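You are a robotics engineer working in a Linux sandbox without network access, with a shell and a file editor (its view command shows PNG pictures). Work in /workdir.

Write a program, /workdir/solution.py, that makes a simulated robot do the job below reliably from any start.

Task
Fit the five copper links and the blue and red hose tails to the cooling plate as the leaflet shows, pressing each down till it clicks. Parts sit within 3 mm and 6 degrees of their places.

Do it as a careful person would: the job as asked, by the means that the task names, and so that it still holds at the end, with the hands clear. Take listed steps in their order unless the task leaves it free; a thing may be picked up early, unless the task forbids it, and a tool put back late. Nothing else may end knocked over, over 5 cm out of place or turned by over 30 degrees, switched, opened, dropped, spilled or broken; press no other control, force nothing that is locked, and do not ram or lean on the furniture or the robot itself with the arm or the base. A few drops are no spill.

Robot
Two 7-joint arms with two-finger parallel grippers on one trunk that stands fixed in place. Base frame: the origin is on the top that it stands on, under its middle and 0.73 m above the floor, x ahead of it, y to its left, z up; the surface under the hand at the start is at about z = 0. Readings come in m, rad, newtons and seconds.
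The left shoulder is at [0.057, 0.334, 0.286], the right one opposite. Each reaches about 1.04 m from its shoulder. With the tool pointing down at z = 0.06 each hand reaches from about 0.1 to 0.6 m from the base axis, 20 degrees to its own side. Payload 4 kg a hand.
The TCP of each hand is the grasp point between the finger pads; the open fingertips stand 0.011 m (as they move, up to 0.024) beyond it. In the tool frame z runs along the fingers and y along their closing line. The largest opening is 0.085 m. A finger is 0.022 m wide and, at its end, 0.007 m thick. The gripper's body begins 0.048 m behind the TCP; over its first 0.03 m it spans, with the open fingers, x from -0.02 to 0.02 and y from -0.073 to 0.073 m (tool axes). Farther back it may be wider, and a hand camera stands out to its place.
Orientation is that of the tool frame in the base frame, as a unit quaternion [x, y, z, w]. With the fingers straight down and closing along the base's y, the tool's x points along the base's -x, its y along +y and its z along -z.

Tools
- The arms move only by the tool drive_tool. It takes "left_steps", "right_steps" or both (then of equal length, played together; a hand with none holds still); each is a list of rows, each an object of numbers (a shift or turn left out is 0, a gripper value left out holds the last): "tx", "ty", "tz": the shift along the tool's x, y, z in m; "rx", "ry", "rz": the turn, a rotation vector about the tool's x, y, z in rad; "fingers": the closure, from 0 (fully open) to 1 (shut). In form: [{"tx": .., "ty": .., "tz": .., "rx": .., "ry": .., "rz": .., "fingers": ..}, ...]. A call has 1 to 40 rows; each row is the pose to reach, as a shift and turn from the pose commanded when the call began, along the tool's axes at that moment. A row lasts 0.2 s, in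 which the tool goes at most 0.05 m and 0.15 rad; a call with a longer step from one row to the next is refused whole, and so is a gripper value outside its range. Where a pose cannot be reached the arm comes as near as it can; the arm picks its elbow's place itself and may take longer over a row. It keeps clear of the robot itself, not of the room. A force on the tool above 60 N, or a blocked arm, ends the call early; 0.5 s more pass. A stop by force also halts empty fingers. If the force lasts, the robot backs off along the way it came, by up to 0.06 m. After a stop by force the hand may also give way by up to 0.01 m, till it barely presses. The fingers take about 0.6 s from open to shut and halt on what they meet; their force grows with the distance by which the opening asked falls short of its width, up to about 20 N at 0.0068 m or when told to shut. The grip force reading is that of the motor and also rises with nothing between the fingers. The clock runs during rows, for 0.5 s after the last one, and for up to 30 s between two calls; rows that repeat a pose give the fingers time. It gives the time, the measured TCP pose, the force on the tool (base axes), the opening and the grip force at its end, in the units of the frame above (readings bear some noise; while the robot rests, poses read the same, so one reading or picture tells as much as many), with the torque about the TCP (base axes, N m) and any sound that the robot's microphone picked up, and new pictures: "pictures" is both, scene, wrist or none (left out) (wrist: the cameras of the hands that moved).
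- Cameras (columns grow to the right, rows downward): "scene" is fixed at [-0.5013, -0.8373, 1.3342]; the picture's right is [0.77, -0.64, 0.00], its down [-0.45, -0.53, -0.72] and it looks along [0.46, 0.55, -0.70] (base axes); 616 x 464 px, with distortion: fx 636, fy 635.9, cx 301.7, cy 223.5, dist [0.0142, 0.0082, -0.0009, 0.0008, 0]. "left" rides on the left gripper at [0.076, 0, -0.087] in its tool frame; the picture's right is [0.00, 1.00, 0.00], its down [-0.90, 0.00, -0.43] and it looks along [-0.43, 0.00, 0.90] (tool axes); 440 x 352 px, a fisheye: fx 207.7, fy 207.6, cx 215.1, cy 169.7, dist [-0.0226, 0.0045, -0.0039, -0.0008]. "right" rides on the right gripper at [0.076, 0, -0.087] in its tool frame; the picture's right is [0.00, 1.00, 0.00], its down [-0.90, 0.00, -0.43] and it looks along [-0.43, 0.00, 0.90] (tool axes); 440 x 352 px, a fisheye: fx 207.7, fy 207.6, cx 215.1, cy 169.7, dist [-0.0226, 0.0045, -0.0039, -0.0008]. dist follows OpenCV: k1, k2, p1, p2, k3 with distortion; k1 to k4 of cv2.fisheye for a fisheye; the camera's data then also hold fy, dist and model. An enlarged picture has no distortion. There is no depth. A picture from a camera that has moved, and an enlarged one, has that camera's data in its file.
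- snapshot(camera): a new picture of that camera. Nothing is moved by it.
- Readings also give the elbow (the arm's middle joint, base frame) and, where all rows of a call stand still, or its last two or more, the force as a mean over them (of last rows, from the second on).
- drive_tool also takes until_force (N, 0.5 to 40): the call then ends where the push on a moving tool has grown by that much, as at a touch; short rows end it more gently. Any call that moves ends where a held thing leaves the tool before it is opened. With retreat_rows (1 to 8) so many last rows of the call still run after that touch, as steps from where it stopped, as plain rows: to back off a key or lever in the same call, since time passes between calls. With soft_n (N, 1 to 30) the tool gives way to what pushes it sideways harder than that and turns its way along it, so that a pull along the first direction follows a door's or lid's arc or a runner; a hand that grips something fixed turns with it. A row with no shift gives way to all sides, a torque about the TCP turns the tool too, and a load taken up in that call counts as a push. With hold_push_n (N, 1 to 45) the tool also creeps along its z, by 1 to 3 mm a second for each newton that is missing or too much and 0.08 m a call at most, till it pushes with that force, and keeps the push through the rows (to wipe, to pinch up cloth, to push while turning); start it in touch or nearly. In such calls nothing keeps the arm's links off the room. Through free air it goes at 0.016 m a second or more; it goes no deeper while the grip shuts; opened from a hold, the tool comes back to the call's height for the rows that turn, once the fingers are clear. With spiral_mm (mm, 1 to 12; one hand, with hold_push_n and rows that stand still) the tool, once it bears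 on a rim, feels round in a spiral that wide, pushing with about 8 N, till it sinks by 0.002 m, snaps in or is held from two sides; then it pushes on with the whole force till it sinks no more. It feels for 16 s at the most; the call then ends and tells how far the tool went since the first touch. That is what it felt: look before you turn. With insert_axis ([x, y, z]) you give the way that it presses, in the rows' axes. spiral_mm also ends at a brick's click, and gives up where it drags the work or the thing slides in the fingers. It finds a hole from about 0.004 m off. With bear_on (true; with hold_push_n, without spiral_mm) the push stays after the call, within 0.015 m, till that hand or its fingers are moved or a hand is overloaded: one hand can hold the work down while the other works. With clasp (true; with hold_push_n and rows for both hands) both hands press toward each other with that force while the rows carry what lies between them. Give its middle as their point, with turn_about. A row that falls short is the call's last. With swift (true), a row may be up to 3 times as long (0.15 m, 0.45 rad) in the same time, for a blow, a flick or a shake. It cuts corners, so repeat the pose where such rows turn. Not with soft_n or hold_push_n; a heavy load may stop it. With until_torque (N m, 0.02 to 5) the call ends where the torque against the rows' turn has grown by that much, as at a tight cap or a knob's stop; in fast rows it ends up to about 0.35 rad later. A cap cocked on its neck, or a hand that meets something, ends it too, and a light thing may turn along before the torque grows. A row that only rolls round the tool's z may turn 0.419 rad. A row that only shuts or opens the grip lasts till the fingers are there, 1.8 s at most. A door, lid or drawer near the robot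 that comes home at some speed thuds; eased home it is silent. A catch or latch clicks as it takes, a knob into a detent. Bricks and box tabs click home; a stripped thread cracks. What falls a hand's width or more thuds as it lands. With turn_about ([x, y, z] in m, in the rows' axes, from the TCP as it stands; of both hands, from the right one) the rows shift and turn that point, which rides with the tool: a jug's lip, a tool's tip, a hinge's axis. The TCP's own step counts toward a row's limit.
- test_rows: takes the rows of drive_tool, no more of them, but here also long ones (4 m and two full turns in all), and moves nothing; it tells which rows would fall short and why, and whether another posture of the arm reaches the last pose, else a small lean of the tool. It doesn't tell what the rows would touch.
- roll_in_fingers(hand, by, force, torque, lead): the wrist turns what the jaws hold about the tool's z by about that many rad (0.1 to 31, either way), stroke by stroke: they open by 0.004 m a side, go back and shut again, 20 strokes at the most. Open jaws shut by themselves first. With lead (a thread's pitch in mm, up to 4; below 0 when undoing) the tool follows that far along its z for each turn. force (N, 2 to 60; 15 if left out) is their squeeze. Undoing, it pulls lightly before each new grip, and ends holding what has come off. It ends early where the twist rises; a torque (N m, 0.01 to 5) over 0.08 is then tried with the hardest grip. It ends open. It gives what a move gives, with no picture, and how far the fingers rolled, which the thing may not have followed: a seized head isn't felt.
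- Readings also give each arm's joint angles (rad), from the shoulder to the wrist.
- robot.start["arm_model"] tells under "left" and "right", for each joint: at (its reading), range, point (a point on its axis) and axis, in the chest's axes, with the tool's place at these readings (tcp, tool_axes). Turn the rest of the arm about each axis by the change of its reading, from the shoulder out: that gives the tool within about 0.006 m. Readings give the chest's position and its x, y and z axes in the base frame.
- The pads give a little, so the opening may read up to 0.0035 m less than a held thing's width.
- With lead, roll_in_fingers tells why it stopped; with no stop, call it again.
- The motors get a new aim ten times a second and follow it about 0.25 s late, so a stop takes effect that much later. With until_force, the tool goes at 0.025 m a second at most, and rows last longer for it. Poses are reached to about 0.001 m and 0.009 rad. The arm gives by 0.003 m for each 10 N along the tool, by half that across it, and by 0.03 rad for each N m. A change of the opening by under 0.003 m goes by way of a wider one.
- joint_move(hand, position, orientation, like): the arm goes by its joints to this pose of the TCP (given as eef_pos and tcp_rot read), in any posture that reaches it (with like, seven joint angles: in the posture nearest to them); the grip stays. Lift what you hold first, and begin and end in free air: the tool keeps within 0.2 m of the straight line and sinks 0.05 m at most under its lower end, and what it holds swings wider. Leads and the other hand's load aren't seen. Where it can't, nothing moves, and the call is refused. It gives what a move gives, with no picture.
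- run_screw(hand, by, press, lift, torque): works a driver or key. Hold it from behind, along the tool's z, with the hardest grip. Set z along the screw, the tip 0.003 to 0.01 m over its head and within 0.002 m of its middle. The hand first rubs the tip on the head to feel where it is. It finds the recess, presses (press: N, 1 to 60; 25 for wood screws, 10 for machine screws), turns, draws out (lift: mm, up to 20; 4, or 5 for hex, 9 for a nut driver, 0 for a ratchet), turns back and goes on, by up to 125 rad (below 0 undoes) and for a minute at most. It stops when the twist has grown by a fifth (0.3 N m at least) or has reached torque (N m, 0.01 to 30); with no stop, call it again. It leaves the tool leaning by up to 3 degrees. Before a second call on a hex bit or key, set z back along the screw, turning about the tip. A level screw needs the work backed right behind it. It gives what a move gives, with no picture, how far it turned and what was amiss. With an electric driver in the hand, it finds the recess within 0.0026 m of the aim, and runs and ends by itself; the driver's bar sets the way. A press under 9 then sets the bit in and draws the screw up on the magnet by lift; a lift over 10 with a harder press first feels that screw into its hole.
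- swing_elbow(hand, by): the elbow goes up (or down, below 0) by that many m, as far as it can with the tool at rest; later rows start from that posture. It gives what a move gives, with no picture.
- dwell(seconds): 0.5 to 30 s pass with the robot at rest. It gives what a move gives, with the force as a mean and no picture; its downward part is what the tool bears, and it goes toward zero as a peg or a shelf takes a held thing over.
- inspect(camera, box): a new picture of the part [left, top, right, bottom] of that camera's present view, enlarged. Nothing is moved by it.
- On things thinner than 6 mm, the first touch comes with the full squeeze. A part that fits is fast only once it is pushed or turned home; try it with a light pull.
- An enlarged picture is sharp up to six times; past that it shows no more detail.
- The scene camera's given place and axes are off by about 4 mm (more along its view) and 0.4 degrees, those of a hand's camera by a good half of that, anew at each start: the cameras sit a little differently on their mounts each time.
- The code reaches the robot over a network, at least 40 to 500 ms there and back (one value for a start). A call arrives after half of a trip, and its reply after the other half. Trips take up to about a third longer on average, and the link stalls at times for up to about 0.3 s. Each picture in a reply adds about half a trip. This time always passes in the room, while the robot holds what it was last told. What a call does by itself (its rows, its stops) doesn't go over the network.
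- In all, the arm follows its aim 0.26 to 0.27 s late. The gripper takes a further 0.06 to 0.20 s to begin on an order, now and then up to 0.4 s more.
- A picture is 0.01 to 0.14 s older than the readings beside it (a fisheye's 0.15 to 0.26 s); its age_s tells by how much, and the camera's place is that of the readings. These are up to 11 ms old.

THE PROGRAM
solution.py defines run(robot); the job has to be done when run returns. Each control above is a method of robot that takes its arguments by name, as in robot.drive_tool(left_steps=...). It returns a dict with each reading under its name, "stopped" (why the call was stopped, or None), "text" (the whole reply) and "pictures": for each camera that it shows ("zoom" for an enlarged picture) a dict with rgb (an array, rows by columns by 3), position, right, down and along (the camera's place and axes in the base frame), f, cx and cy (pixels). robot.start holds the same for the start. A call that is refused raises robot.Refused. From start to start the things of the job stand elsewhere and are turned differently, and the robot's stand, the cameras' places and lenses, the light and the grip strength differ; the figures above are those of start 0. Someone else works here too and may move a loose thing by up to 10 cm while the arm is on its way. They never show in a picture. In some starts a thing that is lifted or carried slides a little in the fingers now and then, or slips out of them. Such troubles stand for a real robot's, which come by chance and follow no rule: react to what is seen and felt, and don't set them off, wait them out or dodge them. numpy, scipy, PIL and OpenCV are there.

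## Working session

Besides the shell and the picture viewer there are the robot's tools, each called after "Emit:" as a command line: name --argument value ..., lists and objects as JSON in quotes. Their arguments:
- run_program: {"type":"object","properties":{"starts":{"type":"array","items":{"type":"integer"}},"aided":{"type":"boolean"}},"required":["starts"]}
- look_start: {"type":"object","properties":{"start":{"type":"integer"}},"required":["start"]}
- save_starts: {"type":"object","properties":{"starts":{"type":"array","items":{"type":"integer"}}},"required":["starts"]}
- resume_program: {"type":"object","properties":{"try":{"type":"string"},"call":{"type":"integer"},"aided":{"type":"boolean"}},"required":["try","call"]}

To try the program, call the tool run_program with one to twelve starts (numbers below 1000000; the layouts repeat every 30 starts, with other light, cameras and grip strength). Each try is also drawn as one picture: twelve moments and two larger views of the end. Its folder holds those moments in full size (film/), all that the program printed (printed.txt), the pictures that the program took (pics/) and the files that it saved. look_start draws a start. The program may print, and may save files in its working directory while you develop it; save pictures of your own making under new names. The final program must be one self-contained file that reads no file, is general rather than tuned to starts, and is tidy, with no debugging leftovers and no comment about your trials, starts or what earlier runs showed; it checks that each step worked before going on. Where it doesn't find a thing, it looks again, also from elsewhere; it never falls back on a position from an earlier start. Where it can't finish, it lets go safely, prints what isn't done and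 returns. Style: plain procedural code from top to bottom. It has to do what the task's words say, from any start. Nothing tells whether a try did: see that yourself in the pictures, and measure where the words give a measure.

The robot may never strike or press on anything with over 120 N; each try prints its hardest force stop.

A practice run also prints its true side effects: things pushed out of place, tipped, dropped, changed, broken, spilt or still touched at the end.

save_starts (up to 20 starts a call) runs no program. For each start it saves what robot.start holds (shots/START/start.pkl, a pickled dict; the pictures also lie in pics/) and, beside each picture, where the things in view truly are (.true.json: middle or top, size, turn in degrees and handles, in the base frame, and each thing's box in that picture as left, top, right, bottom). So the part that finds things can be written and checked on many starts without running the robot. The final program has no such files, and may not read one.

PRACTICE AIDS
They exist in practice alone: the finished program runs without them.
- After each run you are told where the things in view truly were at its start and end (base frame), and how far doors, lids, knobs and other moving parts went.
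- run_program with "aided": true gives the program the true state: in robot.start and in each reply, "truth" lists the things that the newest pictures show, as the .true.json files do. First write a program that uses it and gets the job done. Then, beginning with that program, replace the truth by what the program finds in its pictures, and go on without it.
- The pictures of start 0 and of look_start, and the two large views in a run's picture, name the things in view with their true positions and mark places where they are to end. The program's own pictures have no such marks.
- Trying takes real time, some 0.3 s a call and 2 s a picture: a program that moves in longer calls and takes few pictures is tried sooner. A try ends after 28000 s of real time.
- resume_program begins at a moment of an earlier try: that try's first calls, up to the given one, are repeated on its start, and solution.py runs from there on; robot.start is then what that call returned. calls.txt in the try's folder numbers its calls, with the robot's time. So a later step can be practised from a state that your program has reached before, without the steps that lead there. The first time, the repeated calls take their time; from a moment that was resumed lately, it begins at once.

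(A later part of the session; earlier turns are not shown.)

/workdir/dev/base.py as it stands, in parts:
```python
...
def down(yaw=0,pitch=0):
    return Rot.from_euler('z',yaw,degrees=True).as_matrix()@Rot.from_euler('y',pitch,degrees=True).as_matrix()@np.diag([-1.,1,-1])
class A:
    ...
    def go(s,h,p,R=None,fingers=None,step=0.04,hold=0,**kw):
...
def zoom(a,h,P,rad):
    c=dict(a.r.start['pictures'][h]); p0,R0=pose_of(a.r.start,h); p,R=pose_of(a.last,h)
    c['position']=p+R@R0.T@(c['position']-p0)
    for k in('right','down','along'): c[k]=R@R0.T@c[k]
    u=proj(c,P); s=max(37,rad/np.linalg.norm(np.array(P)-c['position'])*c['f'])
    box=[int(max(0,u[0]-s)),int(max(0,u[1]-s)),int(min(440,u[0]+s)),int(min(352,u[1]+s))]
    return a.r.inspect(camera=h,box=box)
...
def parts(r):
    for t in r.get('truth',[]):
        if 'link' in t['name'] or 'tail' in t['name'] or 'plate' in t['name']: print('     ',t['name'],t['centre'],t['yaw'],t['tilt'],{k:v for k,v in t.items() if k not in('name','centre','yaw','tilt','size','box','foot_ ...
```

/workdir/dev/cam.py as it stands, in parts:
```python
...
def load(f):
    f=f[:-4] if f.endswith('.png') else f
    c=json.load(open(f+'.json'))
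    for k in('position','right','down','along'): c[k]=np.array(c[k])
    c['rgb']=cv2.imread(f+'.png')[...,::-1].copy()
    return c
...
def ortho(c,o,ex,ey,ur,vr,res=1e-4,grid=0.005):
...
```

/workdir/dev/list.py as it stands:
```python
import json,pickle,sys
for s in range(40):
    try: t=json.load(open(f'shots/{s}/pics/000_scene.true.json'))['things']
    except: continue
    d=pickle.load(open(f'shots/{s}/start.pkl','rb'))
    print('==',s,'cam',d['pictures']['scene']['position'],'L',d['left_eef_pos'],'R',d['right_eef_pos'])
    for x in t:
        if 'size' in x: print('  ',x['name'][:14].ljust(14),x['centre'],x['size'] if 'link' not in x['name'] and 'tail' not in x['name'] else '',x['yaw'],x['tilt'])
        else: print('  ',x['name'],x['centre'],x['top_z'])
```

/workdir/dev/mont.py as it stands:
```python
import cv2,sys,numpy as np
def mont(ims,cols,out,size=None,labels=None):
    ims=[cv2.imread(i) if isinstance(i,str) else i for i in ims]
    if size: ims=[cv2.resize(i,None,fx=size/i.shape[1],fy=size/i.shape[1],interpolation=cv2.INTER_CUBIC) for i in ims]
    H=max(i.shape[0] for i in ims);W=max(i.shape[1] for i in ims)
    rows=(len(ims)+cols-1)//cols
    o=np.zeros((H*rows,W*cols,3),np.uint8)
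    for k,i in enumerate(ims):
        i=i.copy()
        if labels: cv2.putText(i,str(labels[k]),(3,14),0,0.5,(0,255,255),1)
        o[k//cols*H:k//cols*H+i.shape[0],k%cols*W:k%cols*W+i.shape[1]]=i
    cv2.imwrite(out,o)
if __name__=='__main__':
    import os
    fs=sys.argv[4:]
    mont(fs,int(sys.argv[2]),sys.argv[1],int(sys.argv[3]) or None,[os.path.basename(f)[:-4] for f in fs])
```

```bash
cd /workdir; R=$(ls -d runs/* | tail -1); cut -c1-330 $R/printed.txt | grep -v '^      '; python3 dev/mont.py pics/b.png 4 440 $R/pics/*zoom.png
```

```text
right -> [ 0.35 -0.25  0.25] err [ 0.2 -0.7  0.3] rot [ 0.002 -0.002  0.   ] F [0.3, -0.9, -0.1] w 0.0851  None t 2.0
left -> [0.437  0.36   0.1665] err [-0.2 -0.1 -0.6] rot [ 0.002 -0.004  0.005] F [0.2, 0.4, 0.9] w 0.0333  None t 4.0
left -> [0.437  0.36   0.1005] err [-0.3 -0.1  0.4] rot [ 0.001 -0.002  0.002] F [-0.1, -0.2, 0.7] w 0.0333  None t 5.4
left -> [0.437  0.36   0.0665] err [-0.7 -0.9  0.9] rot [ 0.001 -0.002  0.002] F [0.7, -0.4, 0.6] w 0.0333  None t 6.8
left -> [0.437  0.36   0.0665] err [-0.6 -0.9  1.1] rot [ 0.001 -0.002  0.002] F [0.6, -1.1, -0.1] w 0.0098  None t 8.5
left -> [0.437  0.36   0.1665] err [0.  1.2 1.8] rot [ 0.001 -0.002  0.002] F [-0.3, 0.4, -0.7] w 0.0098  None t 10.1
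left -> [0.3475 0.101  0.1715] err [-0.4  0.1 -1.4] rot [0.    0.003 0.   ] F [-0.6, 0.7, -1.1] w 0.0098  None t 12.5
off [0. 0.] above [-1.1 -0.6  2.5] end [-0.5 -0.5 -9.8] [1.3, -1.0, -0.9] [-0.06, -0.01, -0.01] False None
off [-0.5  0. ] above [-0.4 -0.1  4.1] end [ -0.1  -0.6 -10.7] [0.2, 0.8, -0.2] [0.05, 0.0, 0.04] False None
off [0.5 0. ] above [ 0.4 -1.1  3.8] end [  0.5  -0.3 -10.3] [-0.1, 0.3, -1.7] [-0.04, 0.04, -0.02] False None
off [-1.  0.] above [-1.2 -0.6  3.1] end [ -0.7  -0.1 -10.4] [0.0, -0.6, -1.2] [-0.02, 0.0, 0.04] False None
off [1. 0.] above [0.1 0.2 4.1] end [  0.6  -0.3 -10.4] [-0.3, 0.2, -0.2] [-0.03, 0.03, 0.0] False None
off [-1.5  0. ] above [-0.9 -0.1  4. ] end [ -1.1  -0.1 -10.6] [0.8, -0.2, 0.3] [0.01, -0.05, 0.0] False None
off [1.5 0. ] above [ 0.5 -0.2  4.1] end [ 1.  -0.2 -9.8] [-2.4, -1.6, -1.3] [-0.06, 0.09, 0.06] False None
off [-2.  0.] above [-1.6 -0.1  3.9] end [-1.2 -0.1 -9.9] [1.0, -0.6, 0.2] [-0.01, -0.02, -0.04] False None
off [2. 0.] above [1.1 0.4 4. ] end [ 1.2 -0.2 -3.5] [-1.9, -0.4, -1.4] [0.01, 0.1, 0.03] True None
off [-3.  0.] above [-1.3  0.1  4.9] end [-1.5  0.1 -9.5] [3.5, -0.8, -0.5] [-0.08, -0.14, -0.03] False None
off [3. 0.] above [1.6 0.5 4.2] end [ 1.7 -0.3 -7.6] [-3.2, -0.6, 0.5] [-0.02, 0.15, -0.01] True None
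off [ 0.  -0.5] above [1.6 0.1 3.7] end [ 1.7 -0.1  3.9] [-2.1, 1.2, -0.9] [0.02, 0.06, -0.01] True None
off [0.  0.5] above [1.  0.6 3.7] end [ 0.5  0.3 -9.2] [-0.7, -0.3, 0.4] [0.0, 0.02, -0.03] False None
off [ 0. -1.] above [ 0.1 -0.4  3.7] end [ 0.6 -1.3 -9.6] [-0.6, 0.6, 0.1] [0.03, 0.01, 0.03] False None
off [0. 1.] above [0.1 0.1 4.1] end [ 0.   0.3 -9.6] [-0.2, -0.7, 0.9] [0.03, 0.03, -0.02] True None
off [ 0.  -1.5] above [ 0.1 -0.4  4.5] end [-0.3 -0.6 -9.5] [-1.8, -0.1, 0.8] [0.1, 0.06, 0.01] False None
off [0.  1.5] above [0.2 0.8 4.1] end [-0.2  1.1 -5.5] [-0.2, -1.6, -2.1] [-0.11, -0.02, 0.02] True None
off [ 0. -2.] above [0.4 0.4 4.5] end [ 0.7 -0.7 -9. ] [-0.4, 0.3, -1.1] [-0.02, 0.05, -0.06] False None
off [0. 2.] above [0.3 0.9 5.5] end [0.4 1.4 5.3] [-0.2, -2.5, -3.1] [-0.2, 0.01, 0.02] True None
off [ 0. -3.] above [-0.3 -0.5  3.7] end [-0.5 -1.5 -9.7] [0.5, 0.1, 0.4] [0.07, 0.04, 0.02] True None
off [0. 3.] above [0.  0.1 4.1] end [ 0.2  1.2 -0.1] [-0.9, -0.9, -1.8] [-0.08, 0.04, 0.03] True None
left -> [0.3495 0.103  0.1285] err [-0.7 -0.2  0.6] rot [ 0.007  0.004 -0.   ] F [-2.7, -3.1, 1.3] w 0.0098  None t 97.9
left -> [0.3495 0.103  0.1285] err [ -2.5  -2.9 -13.3] rot [ 0.038 -0.013  0.003] F [0.3, -1.5, 0.4] w 0.0098 stopped in row 3 (left hand): it sank and bears again, or is held from snap t 104.4
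    ['the left tool went since the first touch: [-0.0018, -0.0027, -0.0032]', 'heard: snap', 'stopped in row 3 (left hand): it sank and bears again, or is held from two sides; the commanded pose is now the measured one']
left -> [0.347  0.1001 0.1152] err [ 0.   0.  -0.1] rot [0. 0. 0.] F [0.3, 0.2, 0.8] w 0.0338  None t 106.0
left -> [0.3475 0.101  0.2065] err [-0.5  0.8 -0.4] rot [0. 0. 0.] F [-0.1, 0.2, 1.0] w 0.0338  None t 107.5
left -> [0.4  0.35 0.25] err [ 0.  -0.5  1.3] rot [0. 0. 0.] F [0.5, 0.2, -0.9] w 0.0338  None t 110.3
right -> [ 0.421 -0.291  0.162] err [ 0.2 -0.9  0.7] rot [-0.001 -0.001 -0.003] F [0.5, -0.2, 0.3] w 0.0344  None t 113.3
right -> [ 0.421 -0.291  0.096] err [-1.1 -0.6  0.5] rot [-0.001 -0.001 -0.   ] F [0.0, 0.4, -0.2] w 0.0344  None t 114.7
right -> [ 0.421 -0.291  0.062] err [-0.4 -0.7  0.3] rot [-0.001 -0.001 -0.   ] F [0.0, -0.3, 0.4] w 0.0344  None t 116.1
right -> [ 0.421 -0.291  0.062] err [ 0.2 -0.3  3.1] rot [ 0.    -0.006 -0.   ] F [-0.5, 0.9, 6.3] w 0.0107  None t 118.0
right -> [ 0.421 -0.291  0.162] err [0.  0.2 1.2] rot [-0.001 -0.004 -0.   ] F [-0.1, -0.9, -0.6] w 0.0107  None t 119.6
right -> [ 0.3475 -0.06    0.167 ] err [0.9 1.5 0.8] rot [-0.002  0.     0.002] F [0.1, 0.6, 0.1] w 0.0107  None t 123.1
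off [0. 0.] above [0.6 0.  4.5] end [ 0.8 -0.2 -9.5] [-0.4, 0.1, -0.4] [0.05, 0.03, -0.01] False None
off [-0.5  0. ] above [-0.9 -0.3  4.4] end [-0.1 -0.1 -9.7] [0.3, 0.7, 0.2] [0.03, -0.06, -0.01] False None
off [0.5 0. ] above [ 0.5 -0.4  3.6] end [ 0.9 -0.3 -9.2] [-2.4, 1.3, 0.9] [0.08, 0.09, -0.02] False None
off [-1.  0.] above [-0.6  0.   4.9] end [-0.2  0.4 -9.6] [0.8, -0.5, -0.6] [-0.04, -0.05, 0.03] False None
off [1. 0.] above [1.5 0.4 4.1] end [ 1.1  0.3 -9.2] [-2.7, 1.1, 0.6] [0.05, 0.07, -0.02] False None
off [-1.5  0. ] above [-1.4  0.   4.7] end [-0.8  0.2 -9.2] [3.2, 1.2, 0.5] [0.02, -0.16, -0.03] False None
off [1.5 0. ] above [ 1.4 -0.3  4.1] end [1.5 0.2 3.5] [-0.3, 0.5, -0.4] [-0.02, 0.02, 0.05] True None
off [-2.  0.] above [-1.1 -0.6  3.2] end [-1.5  0.  -9.4] [3.0, 0.9, 0.5] [0.03, -0.13, -0.01] False None
off [2. 0.] above [2.7 0.1 3.8] end [2.6 0.1 3.7] [-0.2, -1.1, -0.2] [-0.01, 0.02, 0.0] True None
off [-3.  0.] above [-3.1  0.1  3.9] end [-3.   0.2  3.3] [0.4, -0.2, -0.3] [-0.02, 0.01, 0.02] True None
off [3. 0.] above [ 2.8 -0.8  4.7] end [ 2.7 -1.   3.6] [-0.5, -0.4, 1.0] [0.01, 0.02, 0.02] True None
off [ 0.  -0.5] above [-0.2 -1.1  4.1] end [ -0.4   0.  -10.4] [-0.4, -0.3, -0.2] [-0.03, -0.02, -0.02] False None
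off [0.  0.5] above [-0.2  1.   3.5] end [ 0.4  0.9 -8.8] [-1.9, -3.0, -0.1] [-0.12, 0.07, -0.01] False None
off [ 0. -1.] above [ 0.7 -0.2  4.3] end [  0.    0.  -10.2] [0.2, 1.3, -1.0] [0.04, -0.03, 0.0] False None
off [0. 1.] above [0.2 0.7 3.7] end [-0.1  0.8 -9.5] [0.7, -0.2, -1.3] [-0.03, -0.05, -0.03] False None
off [ 0.  -1.5] above [ 0.2 -0.3  4.3] end [ 0.1 -0.6 -9.6] [1.5, 2.1, 0.6] [0.1, -0.03, 0.0] False None
off [0.  1.5] above [0.7 1.7 4.4] end [ 0.5  1.3 -9. ] [0.4, -3.7, 1.1] [-0.19, -0.01, -0.02] False None
off [ 0. -2.] above [-0.1 -1.8  5.2] end [ 0.1 -0.7 -9. ] [2.2, 2.0, -0.1] [0.13, -0.05, -0.01] False None
off [0. 2.] above [0.7 2.1 4.3] end [0.9 2.  3.2] [0.0, 0.2, -0.3] [-0.05, -0.01, 0.0] True None
off [ 0. -3.] above [-1.3 -3.4  4.4] end [-1.5 -3.3  3.5] [-0.3, 0.0, 0.2] [0.02, 0.01, 0.02] True None
off [0. 3.] above [0.7 3.  4. ] end [0.8 3.  3.6] [-0.8, 0.0, -0.2] [0.01, 0.04, 0.02] True None
right -> [ 0.3495 -0.058   0.124 ] err [-0.2  1.   1.5] rot [ 0.002 -0.002  0.   ] F [0.4, 0.2, 2.2] w 0.0107  None t 202.9
right -> [ 0.3495 -0.058   0.124 ] err [ -1.8  -1.9 -16.4] rot [ 0.006 -0.008 -0.002] F [-0.4, 0.6, 0.1] w 0.0107 stopped in row 3 (right hand): it sank and bears again, or is held fro snap t 207.8
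    ['the right tool went since the first touch: [-0.0016, -0.0028, -0.0178]', 'heard: snap', 'stopped in row 3 (right hand): it sank and bears again, or is held from two sides; the commanded pose is now the measured one']
right -> [ 0.3477 -0.0599  0.1076] err [0. 0. 0.] rot [0. 0. 0.] F [-0.6, 0.0, -0.1] w 0.0338  None t 209.4
right -> [ 0.3475 -0.06    0.172 ] err [-0.2 -0.6 -1.2] rot [-0.    -0.002 -0.   ] F [0.5, 0.8, 0.3] w 0.0338  None t 210.6
```

View /workdir/pics/b.png

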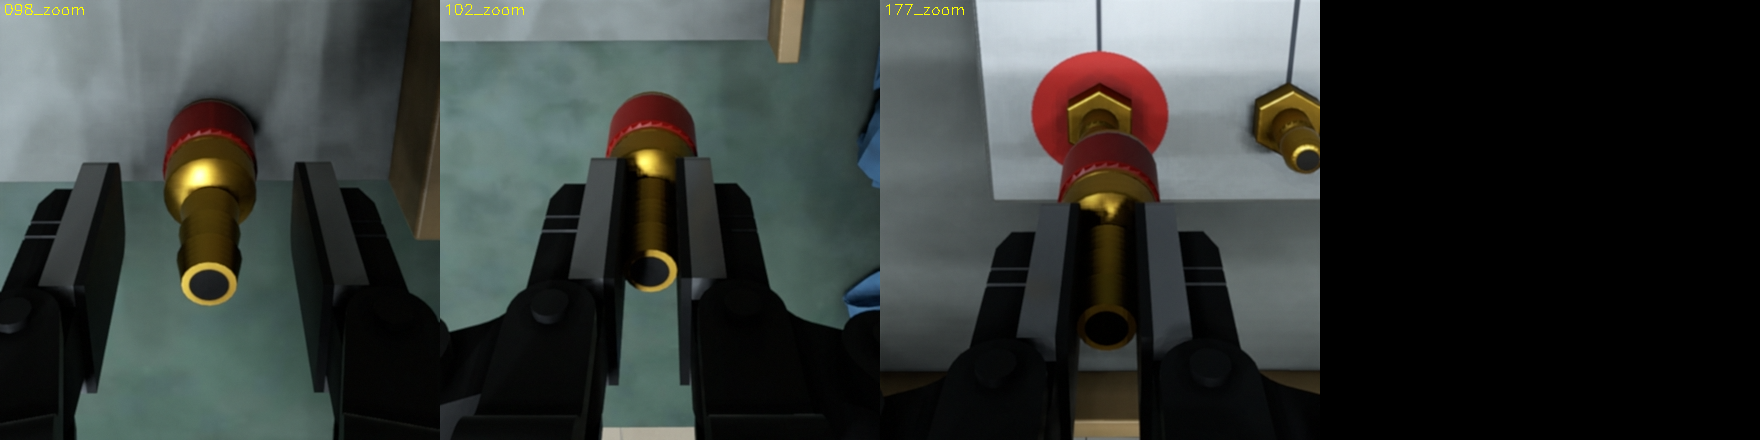

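```bash
cd /workdir
cat dev/base.py > solution.py; cat >> solution.py <<'E'
def rows_to(a,h,poses):
    p0,R0=a.cmd[h]
    return [dict(zip(('tx','ty','tz','rx','ry','rz'),map(float,np.r_[R0.T@(np.array(p)-p0),Rot.from_matrix(R0.T@R).as_rotvec()]))) for p,R in poses]
def test(a,h,poses):
    t=time.time()
    r=a.r.test_rows(**{h+'_steps':rows_to(a,h,poses)}); print('TEST',round(time.time()-t,2),{k:v for k,v in r.items() if k not in('truth','pictures')})
def J(a,h): print('   J',a.last[h+'_joint angles'],a.last[h+'_elbow'])
def run(robot):
    a=A(robot)
    a.go('right',[0.36,-0.45,0.22],down(-90)); J(a,'right')
    test(a,'right',[([0.16,-0.137,0.15],down(-90)),([0.16,-0.137,0.02],down(-90))])
    test(a,'right',[([0.36,-0.45,0.22],down(-180)),([0.36,-0.45,0.22],down(-270)),([0.36,-0.45,0.22],down(-360)),([0.36,-0.45,0.22],down(-450))])
    test(a,'right',[([0.36,-0.2,0.22],down(-90))])
    test(a,'right',[([0.45,0.3,0.25],down(-90))])
    u=np.array([-np.sin(np.radians(101)),np.cos(np.radians(101)),0])
    G=np.array([0.16,-0.137,0])-u*0.018+[0,0,0.0205]
    a.go('left',[0.3,0.0,0.25],down(11)); J(a,'left')
    r=a.go('left',G+[0,0,0.1],down(11),hold=2); J(a,'left')
    r=a.go('left',G,step=0.015,hold=1,until_force=5)
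    zoom(a,'left',G-[0,0,0.01],0.06)
    r=a.go('left',G,fingers=1.0,hold=3)
    r=a.go('left',G+[0,0,0.15],hold=2)
    zoom(a,'left',G+[0,0,0.14],0.06)
    r=a.go('left',[0.38,0.0,0.22],down(90)); J(a,'left')
    r=a.go('left',[0.38,-0.03,0.20],down(90,90),hold=2); J(a,'left')
    zoom(a,'left',[0.38,-0.04,0.22],0.06)
    r=a.go('right',[0.38,-0.2,0.26],down(-90),hold=2,pictures='both'); parts(r); J(a,'right')
    r=a.go('right',[0.38,-0.2,0.30],down(-180),hold=2,fingers=0.6); J(a,'right')
    test(a,'right',[([0.38,-0.04,0.30],down(-180)),([0.38,-0.04,0.255],down(-180))])
    r=a.go('right',[0.38,-0.04,0.30],hold=2); J(a,'right')
    zoom(a,'right',[0.38,-0.04,0.22],0.06)
    r=a.go('right',[0.38,-0.04,0.255],hold=2,step=0.01,pictures='both'); J(a,'right')
    zoom(a,'right',[0.38,-0.04,0.22],0.06)
    zoom(a,'left',[0.38,-0.04,0.22],0.06)
E
```

```text
(no output)
```

Emit:
run_program --starts '[0]' --aided true

```text
start 0: the program ran to its end; ended at 33 s after 23 calls; force stops 0; side effects: water link is still touched; picture: runs/009_start0/film.png
truly, at the start (base frame, m): copper link middle [0.437, 0.36, 0.042], turned -131.0 degrees; copper link middle [0.18, 0.03, 0.03], turned -49.0 degrees; copper link middle [0.238, 0.372, 0.042], turned -124.0 degrees; copper link middle [0.469, -0.183, 0.037], turned 1.0 degrees; copper link middle [0.16, -0.137, 0.009], turned 101.0 degrees; blue hose tail middle [0.441, -0.086, 0.038], turned -20.0 degrees; red hose tail middle [0.421, -0.291, 0.038], turned 38.0 degrees; leaflet middle [0.597, 0.131, 0.133], turned -91.0 degrees; orange polishing cloth middle [0.566, 0.501, 0.021]; cooling plate middle [0.313, 0.055, 0.042], turned -90.0 degrees; cooling kit board middle [0.343, 0.055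, 0.018], turned -90.0 degrees; blue t-shirt middle [0.605, -0.342, 0.044]
truly, at the end (base frame, m): copper link middle [0.437, 0.36, 0.042], turned -131.0 degrees; copper link middle [0.18, 0.03, 0.03], turned -49.0 degrees; copper link middle [0.238, 0.372, 0.042], turned -124.0 degrees; copper link middle [0.469, -0.183, 0.037], turned 1.0 degrees; copper link middle [0.38, -0.043, 0.218], turned -180.0 degrees; blue hose tail middle [0.441, -0.086, 0.038], turned -20.0 degrees; red hose tail middle [0.421, -0.291, 0.038], turned 38.0 degrees; cooling plate middle [0.313, 0.055, 0.042], turned -90.0 degrees; cooling kit board middle [0.343, 0.055, 0.018], turned -90.0 degrees; leaflet middle [0.597, 0.131, 0.133], turned -91.0 degrees; blue t-shirt middle [0.605, -0.342, 0.044]
by [0.524, 0.0, 0.0] rad about the base axes)'}
left -> [0.3  0.   0.25] err [ 0.5 -1.9 -1.5] rot [0.008 0.001 0.002] F [-0.8, 0.2, 0.3] w 0.0851  None t 6.2
   J [0.241, 0.506, -1.059, 1.669, 0.464, 1.25, 1.548] [0.2552, 0.2921, 0.6564]
left -> [ 0.1777 -0.1336  0.1205] err [-3.9 -0.1 -1.3] rot [0.004 0.    0.   ] F [0.7, 0.2, 0.8] w 0.0851  None t 8.3
   J [0.831, 0.775, -0.838, 1.649, 0.654, 1.025, 1.068] [0.2623, 0.1189, 0.5911]
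left -> [ 0.1777 -0.1336  0.0205] err [-0.6 -0.   0.8] rot [0.004 0.    0.   ] F [0.6, -0.1, 0.3] w 0.0851  None t 13.1
left -> [ 0.1777 -0.1336  0.0205] err [-0.4 -0.1  1. ] rot [0.004 0.    0.   ] F [0.1, 0.6, 0.2] w 0.0647  None t 15.0
left -> [ 0.1777 -0.1336  0.1705] err [0.5 1.8 0.1] rot [ 0.004 -0.002  0.   ] F [0.5, -0.2, -1.6] w 0.0647  None t 16.8
left -> [0.38 0.   0.22] err [ 1.3 -0.7 -0.4] rot [ 0.     0.003 -0.003] F [-0.7, 0.0, -1.1] w 0.0647  None t 19.5
   J [0.414, 0.511, -0.588, 1.567, 0.298, 1.157, 0.508] [0.2472, 0.2552, 0.657]
left -> [ 0.38 -0.03  0.2 ] err [ 0.1 -0.3  0. ] rot [ 0.002  0.004 -0.002] F [-0.4, 0.1, -1.4] w 0.0647  None t 22.9
   J [-0.67, 1.805, -1.391, 2.21, 0.25, 0.012, 1.611] [0.3724, 0.5922, 0.1982]
right -> [ 0.38 -0.2   0.26] err [-3.2  0.2  0.6] rot [ 0.    -0.003 -0.003] F [0.2, -0.6, 0.5] w 0.0851  None t 25.4
      copper link [0.437, 0.36, 0.042] -131.0 0 {}
      copper link [0.18, 0.03, 0.03] -49.0 0 {}
      copper link [0.238, 0.372, 0.042] -124.0 0 {}
      copper link [0.469, -0.183, 0.037] 1.0 15 {}
      copper link [0.38, -0.043, 0.218] -180.0 7 {}
      blue hose tail [0.441, -0.086, 0.038] -20.0 0 {}
      red hose tail [0.421, -0.291, 0.038] 38.0 0 {}
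      cooling plate [0.313, 0.055, 0.042] -90.0 0 {}
   J [0.052, 0.157, -0.384, 1.861, 0.065, 1.134, 1.108] [0.1231, -0.3322, 0.6999]
right -> [ 0.38 -0.2   0.3 ] err [ 0.6 -0.2 -0.6] rot [-0.006  0.002 -0.002] F [-0.4, -0.3, -0.4] w 0.0344  None t 29.0
   J [0.188, 0.12, -0.222, 1.759, 0.031, 1.267, -0.421] [0.1085, -0.3274, 0.7064]
TEST 0.22 {'stopped': None, 'text': 'every row is in reach', 'every row is in reach': ''}
right -> [ 0.38 -0.04  0.3 ] err [ 0.7 -1.7 -2. ] rot [-0.006  0.002 -0.002] F [0.9, 0.1, -0.6] w 0.0344  None t 30.8
   J [0.499, 0.332, -0.325, 1.506, 0.11, 1.325, -0.836] [0.1812, -0.2693, 0.6831]
right -> [ 0.38  -0.04   0.255] err [ 0.4  0.  -1.1] rot [-0.004  0.002 -0.002] F [-0.4, 0.4, 0.2] w 0.0344  None t 32.9
   J [0.506, 0.367, -0.318, 1.604, 0.122, 1.196, -0.852] [0.1936, -0.2612, 0.6808]
```

```bash
cd /workdir; R=$(ls -d runs/* | tail -1); cut -c1-900 $R/printed.txt | head -24; python3 dev/mont.py pics/b.png 4 440 $R/pics/*zoom.png $(ls $R/pics/*scene.png | tail -2)
```

```text
right -> [ 0.36 -0.45  0.22] err [-0.5  0.3 -1. ] rot [ 0.003 -0.003  0.003] F [-0.2, 0.4, -0.9] w 0.0851  None t 3.1
   J [-0.461, 0.147, -0.084, 2.011, 0.01, 0.984, 1.948] [0.1126, -0.3664, 0.7039]
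TEST 0.73 {'stopped': None, 'text': 'right hand would fall short: row 2 (row 2: joint 4 at its end (1 is at the shoulder); short by 0.033 m and 0.0 rad; no clear posture reaches the last pose from here; it does with the tool turned by [0.0, 0.262, 0.0] rad about the base axes)', 'right hand would fall short': 'row 2 (row 2: joint 4 at its end (1 is at the shoulder); short by 0.033 m and 0.0 rad; no clear posture reaches the last pose from here; it does with the tool turned by [0.0, 0.262, 0.0] rad about the base axes)'}
TEST 0.41 {'stopped': None, 'text': 'every row is in reach', 'every row is in reach': ''}
TEST 0.2 {'stopped': None, 'text': 'every row is in reach', 'every row is in reach': ''}
TEST 1.03 {'stopped': None, 'text': 'right hand would fall short: row 1 (row 1: joint 4 at its end (1 is at the shoulder); short by 0.066 m and 0.0 rad; no clear posture reaches the last pose from here; it does with the tool turned by [0.524, 0.0, 0.0] rad about the base axes)', 'right hand would fall short': 'row 1 (row 1: joint 4 at its end (1 is at the shoulder); short by 0.066 m and 0.0 rad; no clear posture reaches the last pose from here; it does with the tool turned by [0.524, 0.0, 0.0] rad about the base axes)'}
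left -> [0.3  0.   0.25] err [ 0.5 -1.9 -1.5] rot [0.008 0.001 0.002] F [-0.8, 0.2, 0.3] w 0.0851  None t 6.2
   J [0.241, 0.506, -1.059, 1.669, 0.464, 1.25, 1.548] [0.2552, 0.2921, 0.6564]
left -> [ 0.1777 -0.1336  0.1205] err [-3.9 -0.1 -1.3] rot [0.004 0.    0.   ] F [0.7, 0.2, 0.8] w 0.0851  None t 8.3
   J [0.831, 0.775, -0.838, 1.649, 0.654, 1.025, 1.068] [0.2623, 0.1189, 0.5911]
left -> [ 0.1777 -0.1336  0.0205] err [-0.6 -0.   0.8] rot [0.004 0.    0.   ] F [0.6, -0.1, 0.3] w 0.0851  None t 13.1
left -> [ 0.1777 -0.1336  0.0205] err [-0.4 -0.1  1. ] rot [0.004 0.    0.   ] F [0.1, 0.6, 0.2] w 0.0647  None t 15.0
left -> [ 0.1777 -0.1336  0.1705] err [0.5 1.8 0.1] rot [ 0.004 -0.002  0.   ] F [0.5, -0.2, -1.6] w 0.0647  None t 16.8
left -> [0.38 0.   0.22] err [ 1.3 -0.7 -0.4] rot [ 0.     0.003 -0.003] F [-0.7, 0.0, -1.1] w 0.0647  None t 19.5
   J [0.414, 0.511, -0.588, 1.567, 0.298, 1.157, 0.508] [0.2472, 0.2552, 0.657]
left -> [ 0.38 -0.03  0.2 ] err [ 0.1 -0.3  0. ] rot [ 0.002  0.004 -0.002] F [-0.4, 0.1, -1.4] w 0.0647  None t 22.9
   J [-0.67, 1.805, -1.391, 2.21, 0.25, 0.012, 1.611] [0.3724, 0.5922, 0.1982]
right -> [ 0.38 -0.2   0.26] err [-3.2  0.2  0.6] rot [ 0.    -0.003 -0.003] F [0.2, -0.6, 0.5] w 0.0851  None t 25.4
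      copper link [0.437, 0.36, 0.042] -131.0 0 {}
      copper link [0.18, 0.03, 0.03] -49.0 0 {}
      copper link [0.238, 0.372, 0.042] -124.0 0 {}
      copper link [0.469, -0.183, 0.037] 1.0 15 {}
      copper link [0.38, -0.043, 0.218] -180.0 7 {}
      blue hose tail [0.441, -0.086, 0.038] -20.0 0 {}
```

View /workdir/pics/b.png

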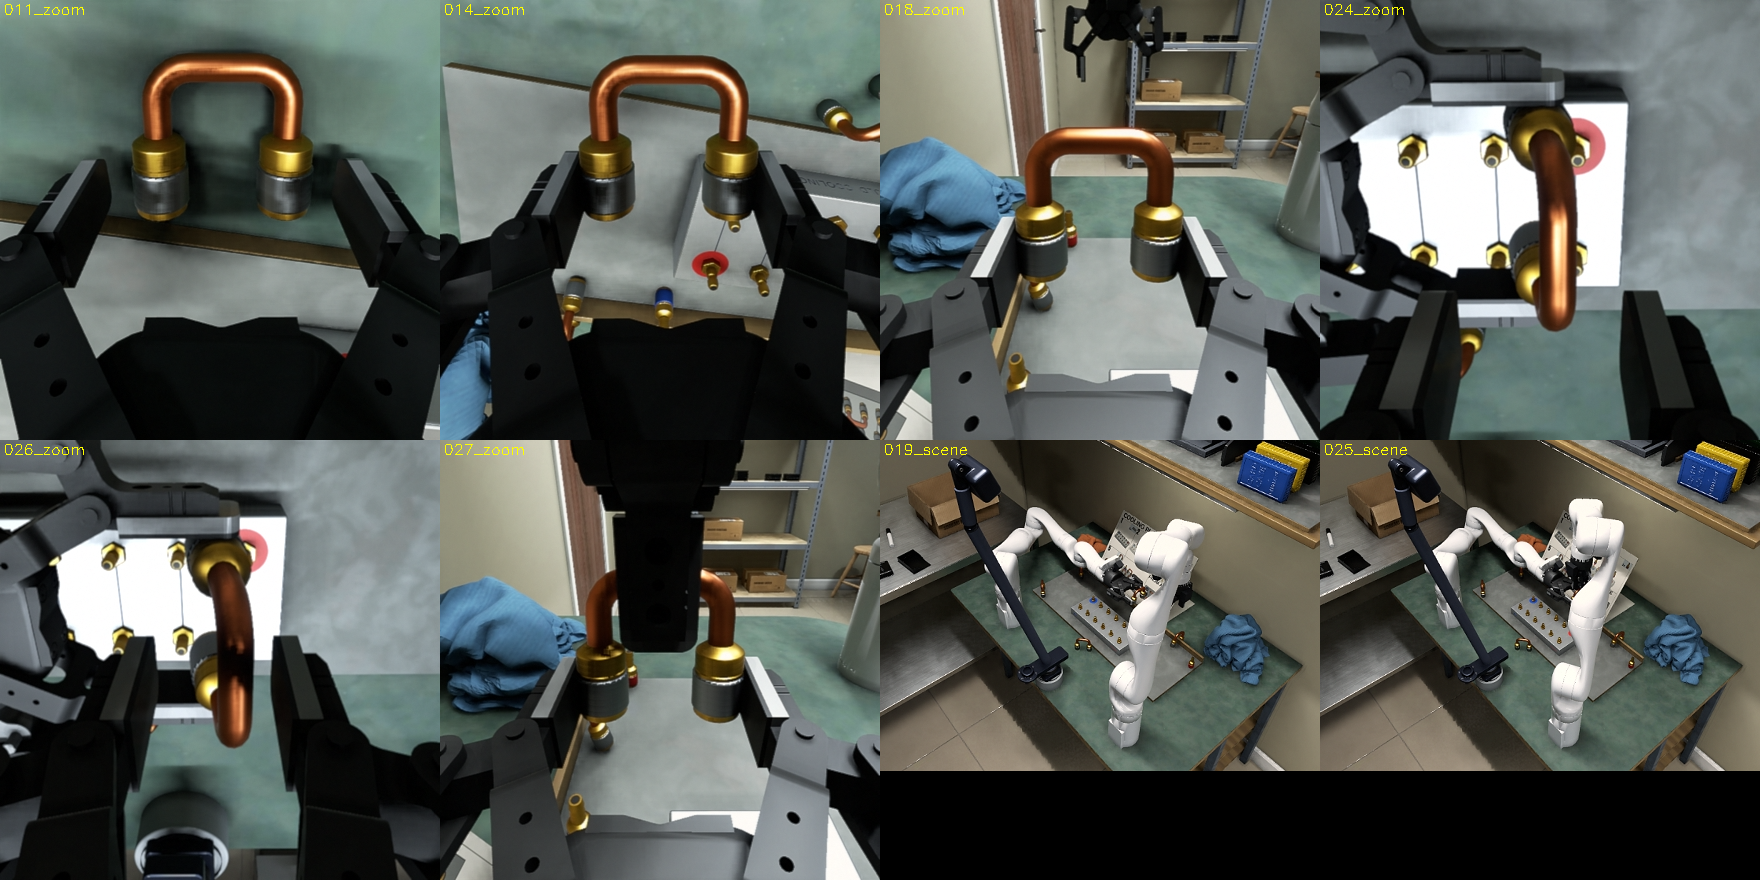

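```bash
cd /workdir
cat > dev/leaf.py <<'E'
import sys;sys.path.insert(0,'dev')
from cam import *
from mont import mont
ims=[]
for s in range(30):
    L=[t for c in('scene','left','right') for t in json.load(open(f'shots/{s}/pics/000_{c}.true.json'))['things'] if t['name']=='leaflet'][0]
    a=np.radians(L['yaw']); ex=np.array([np.cos(a),np.sin(a),0]); n=np.array([-np.sin(a),np.cos(a),0])
    o=np.array([*L['centre'][:2],0])-n*0.0965; ey=n*0.451+np.array([0,0,.892])
    h=min(('left','right'),key=lambda h:abs(load(f'shots/{s}/pics/000_{h}')['position'][1]-o[1]))
    ims.append(ortho(load(f'shots/{s}/pics/000_{h}'),o,ex,ey,(-.22,.22),(0,.30),0.0014,0))
mont(ims,6,'pics/a.png',None,list(range(30)))
E
python3 dev/leaf.py
python3 -c "
import sys;sys.path.insert(0,'dev')
from cam import *
def ray(s,u,v):
    c=load(f'shots/{s}/pics/000_scene'); d=c['along']+c['right']*(u-c['cx'])/c['f']+c['down']*(v-c['cy'])/c['f']; return c['position'],d/np.linalg.norm(d)
def tri(L):
    A=np.zeros((3,3));b=np.zeros(3)
    for l in L:
        p,d=ray(*l);M=np.eye(3)-np.outer(d,d);A+=M;b+=M@p
    return np.linalg.solve(A,b).round(3)
def at(l,z):
    p,d=ray(*l); return (p+d*(z-p[2])/d[2]).round(3)
print('bracket front-left top',tri([(2,1475-1232,320),(3,242,760-464),(7,796-616,1215-928)]))
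print('bracket front-right top',tri([(2,1492-1232,335),(3,268,760-464),(7,806-616,1230-928)]))
print('box corner',[at((0,80,133),z) for z in(0,0.1,.15)],'table edge',[at((0,100,155),z) for z in(0,0.1,.15)], 'green corner',at((0,100,207),0),at((0,590,315),0))
"
```

```text
bracket front-left top [0.073 0.029 0.1  ]
bracket front-right top [ 0.074 -0.014  0.105]
box corner [array([0.074, 1.065, 0.   ]), array([0.031, 0.923, 0.1  ]), array([0.01 , 0.851, 0.15 ])] table edge [array([0.07 , 0.906, 0.   ]), array([0.027, 0.775, 0.1  ]), array([0.006, 0.71 , 0.15 ])] green corner [-0.052  0.67   0.   ] [ 0.737 -0.535  0.   ]
```

View /workdir/pics/a.png

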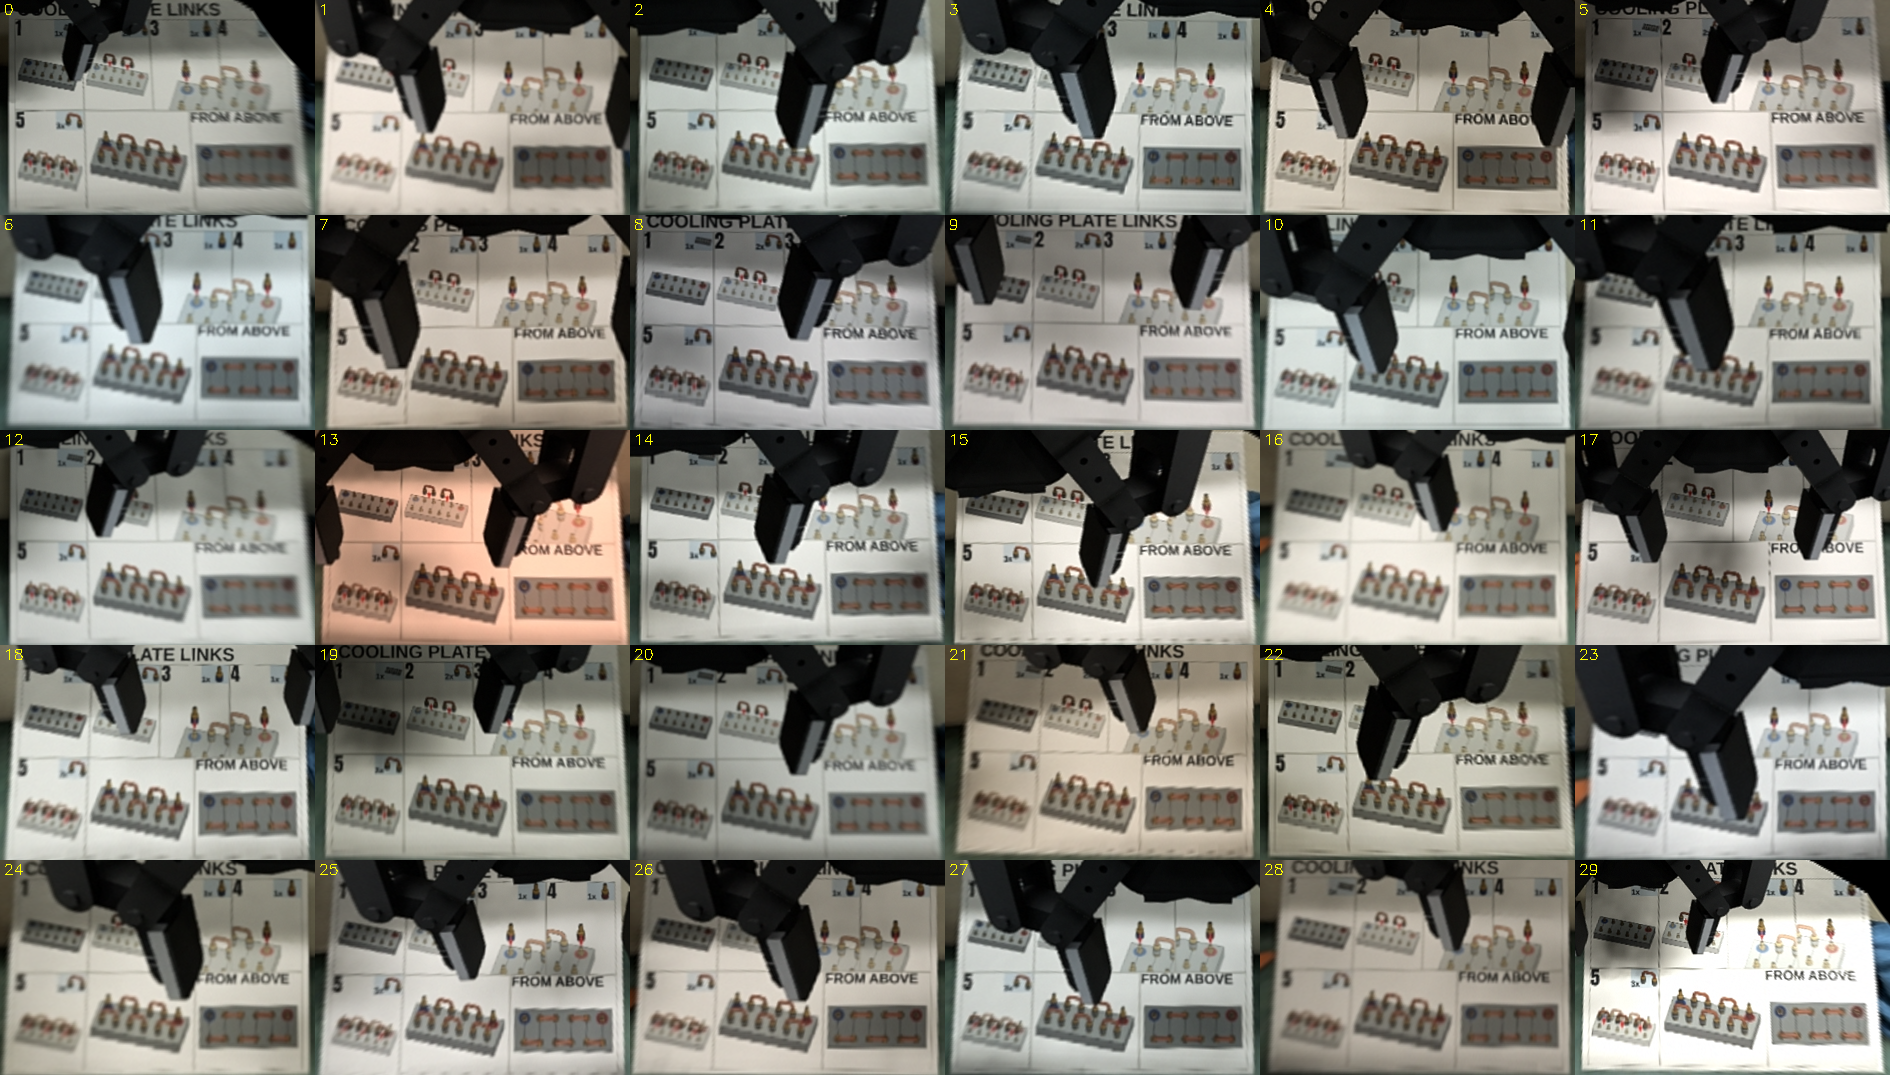

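```bash
cd /workdir
cat > dev/motion0.py <<'E'
from types import SimpleNamespace
import json, time
import cv2
import numpy as np
from scipy.spatial.transform import Rotation
inv=np.linalg.inv
HANDS=("left","right")
SIDE={"left":1,"right":-1}
def frame(at=(0,0,0),turn=(0,0,0)):
    f=np.eye(4); f[:3,:3]=Rotation.from_rotvec(turn).as_matrix(); f[:3,3]=at; return f
def apply(f,p): return np.asarray(p)@f[:3,:3].T+f[:3,3]
def rotvec(f): return Rotation.from_matrix(f[:3,:3]).as_rotvec()
FLIP=np.diag([-1.,1,-1,1])
def downward(at,yaw,lean=(0,0,0)):
    return frame(at,lean)@frame(turn=(0,0,yaw))@FLIP
def tool_pose(job,hand):
    return frame(job.state[hand+"_eef_pos"],Rotation.from_quat(job.state[hand+"_tcp_rot"]).as_rotvec())
def lean_and_yaw(job,hand,pose):
    axis=np.cross([0,0,-1],pose[:3,2]); lean=axis/max(np.linalg.norm(axis),1e-9)*np.arccos(np.clip(-pose[2,2],-1,1))
    flat=frame(turn=-lean)@pose
    yaw=np.arctan2(-flat[1,0],-flat[0,0])
    out=apply(pose,(0,0,-0.31))-job.shoulder[hand]
    az=np.arctan2(out[1],out[0])
    twist=(yaw-az)%(2*np.pi)-np.pi
    return lean,az+twist+np.pi,twist
def route(job,hand,start,goal,actual=False):
    l0,y0,t0=lean_and_yaw(job,hand,start); l1,y1,_=lean_and_yaw(job,hand,goal)
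    j7=-SIDE[hand]*job.state[hand+"_joint angles"][6]
    if actual: y0+=2*np.pi*round((j7-t0)/(2*np.pi))
    n=int(max(np.linalg.norm(goal[:3,3]-start[:3,3])/0.04,(abs(y1-y0)+np.linalg.norm(l1-l0))/0.135))+1
    return [downward(start[:3,3]+s*(goal[:3,3]-start[:3,3]),y0+s*(y1-y0),l0+s*(l1-l0)) for s in np.arange(1,n+1)/n]
def rows_for(start,poses):
    return [dict(zip(("tx","ty","tz","rx","ry","rz"),map(float,np.r_[s[:3,3],rotvec(s)]))) for s in (inv(start)@p for p in poses)]
def drive(job,hand,poses,**kw):
    while poses:
        rows=rows_for(tool_pose(job,hand),poses[:20]); poses=poses[20:]
        job.state=job.robot.drive_tool(**{hand+"_steps":rows},**kw)
        if job.state["stopped"]: print('STOP',job.state['stopped']); return False
    return True
def move(job,hand,goal):
    drive(job,hand,route(job,hand,tool_pose(job,hand),goal,True))
    e=[]
    for i in range(job.nd):
        e.append(np.round((tool_pose(job,hand)-goal)[:3,3]*1000,1).tolist())
        job.state=job.robot.dwell(seconds=0.5)
    e.append(np.round((tool_pose(job,hand)-goal)[:3,3]*1000,1).tolist())
    print(hand,goal[:3,3].round(3),'tw %.2f'%lean_and_yaw(job,hand,goal)[2],e,job.state[hand+'_joint angles'],job.state[hand+'_elbow'])
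def cam_pose(c):
    f=np.eye(4); f[:3]=np.c_[c['right'],c['down'],c['along'],c['position']]; return f
def project(c,pose,P):
    Q=apply(inv(pose),P)
    r=np.hypot(Q[...,0],Q[...,1])+1e-12; t=np.arctan2(r,Q[...,2]); k=c['dist']
    s=t*(1+k[0]*t**2+k[1]*t**4+k[2]*t**6+k[3]*t**8)/r
    return np.stack([c['f']*Q[...,0]*s+c['cx'],c['fy']*Q[...,1]*s+c['cy']],-1)
def zoom(job,h,P,rad):
    c=job.robot.start['pictures'][h]; pose=tool_pose(job,h)@job.mount[h]
    u=project(c,pose,P); s=max(37,rad/np.linalg.norm(np.array(P)-pose[:3,3])*c['f'])
    box=[int(max(0,u[0]-s)),int(max(0,u[1]-s)),int(min(440,u[0]+s)),int(min(352,u[1]+s))]
    return job.robot.inspect(camera=h,box=box)
def reach(job,h,pose):
    return np.linalg.norm(apply(pose,(0,0,-0.31))-job.shoulder[h])
E
cat dev/motion0.py > solution.py; cat >> solution.py <<'E'
import pickle
def run(robot):
    job=SimpleNamespace(robot=robot,state=robot.start,nd=3)
    job.shoulder={h:np.array([0.06,0.33*SIDE[h],0.286]) for h in HANDS}
    job.mount={h:inv(tool_pose(job,h))@cam_pose(robot.start['pictures'][h]) for h in HANDS}
    park={h:downward((0.25,0.5*SIDE[h],0.26),np.pi) for h in HANDS}
    data=[]; truth={}
    def keep(tag,h,r,**kw):
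        c=list(r['pictures'].values())[0]
        data.append(dict(tag=tag,hand=h,pic=c,tool=tool_pose(job,h),truth=r.get('truth'),**kw))
    for h in HANDS:
        p=tool_pose(job,h); p[:3,3]=(0.38,0.35*SIDE[h],0.28); move(job,h,p); move(job,h,park[h])
    job.nd=1
    T=robot.start['truth']
    plate=np.array([t for t in T if t['name']=='cooling plate'][0]['centre']); plate[2]=0.072
    parts=[t for t in T if 'link' in t['name'] or 'tail' in t['name']]
    rng=np.random.default_rng(0)
    for h in HANDS:
        for x,y in((0.22,0.33),(0.38,0.33),(0.38,0.1),(0.22,0.1)):
            move(job,h,downward((x,y*SIDE[h],0.23),np.pi)); keep('survey',h,robot.snapshot(camera=h))
        s=SIDE[h]
        for d,yaw,lean in(((-0.02,0,0.13),np.pi,(0,0,0)),((0.0,0.0,0.18),s*np.pi/2,(0,0,0)),((0,0.07*s,0.15),np.pi,(-0.45*s,0,0)),((0.0,0.0,0.13),-s*np.pi/2,(0,0,0))):
            move(job,h,downward(plate+d,yaw,lean)); keep('plate',h,zoom(job,h,plate,0.15))
        for t in parts:
            P=np.array(t['centre'])
            near=np.linalg.norm(P[:2]-job.shoulder['left'][:2])<np.linalg.norm(P[:2]-job.shoulder['right'][:2])
            if near!=(h=='left'): continue
            out=P-job.shoulder[h]; az=np.arctan2(out[1],out[0])
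            for dy in(-0.9,0.9):
                g=downward((P[0],P[1],0.19),az+np.pi+dy); g[:3,3]+=g[:3,0]*0.03
                move(job,h,g); keep('close',h,zoom(job,h,P,0.06),part=t)
        move(job,h,park[h])
    pickle.dump(dict(data=data,truth=T,start={h:{k:v for k,v in robot.start['pictures'][h].items()} for h in HANDS},mount=job.mount),open('data.pkl','wb'))
E
```

```text
(no output)
```

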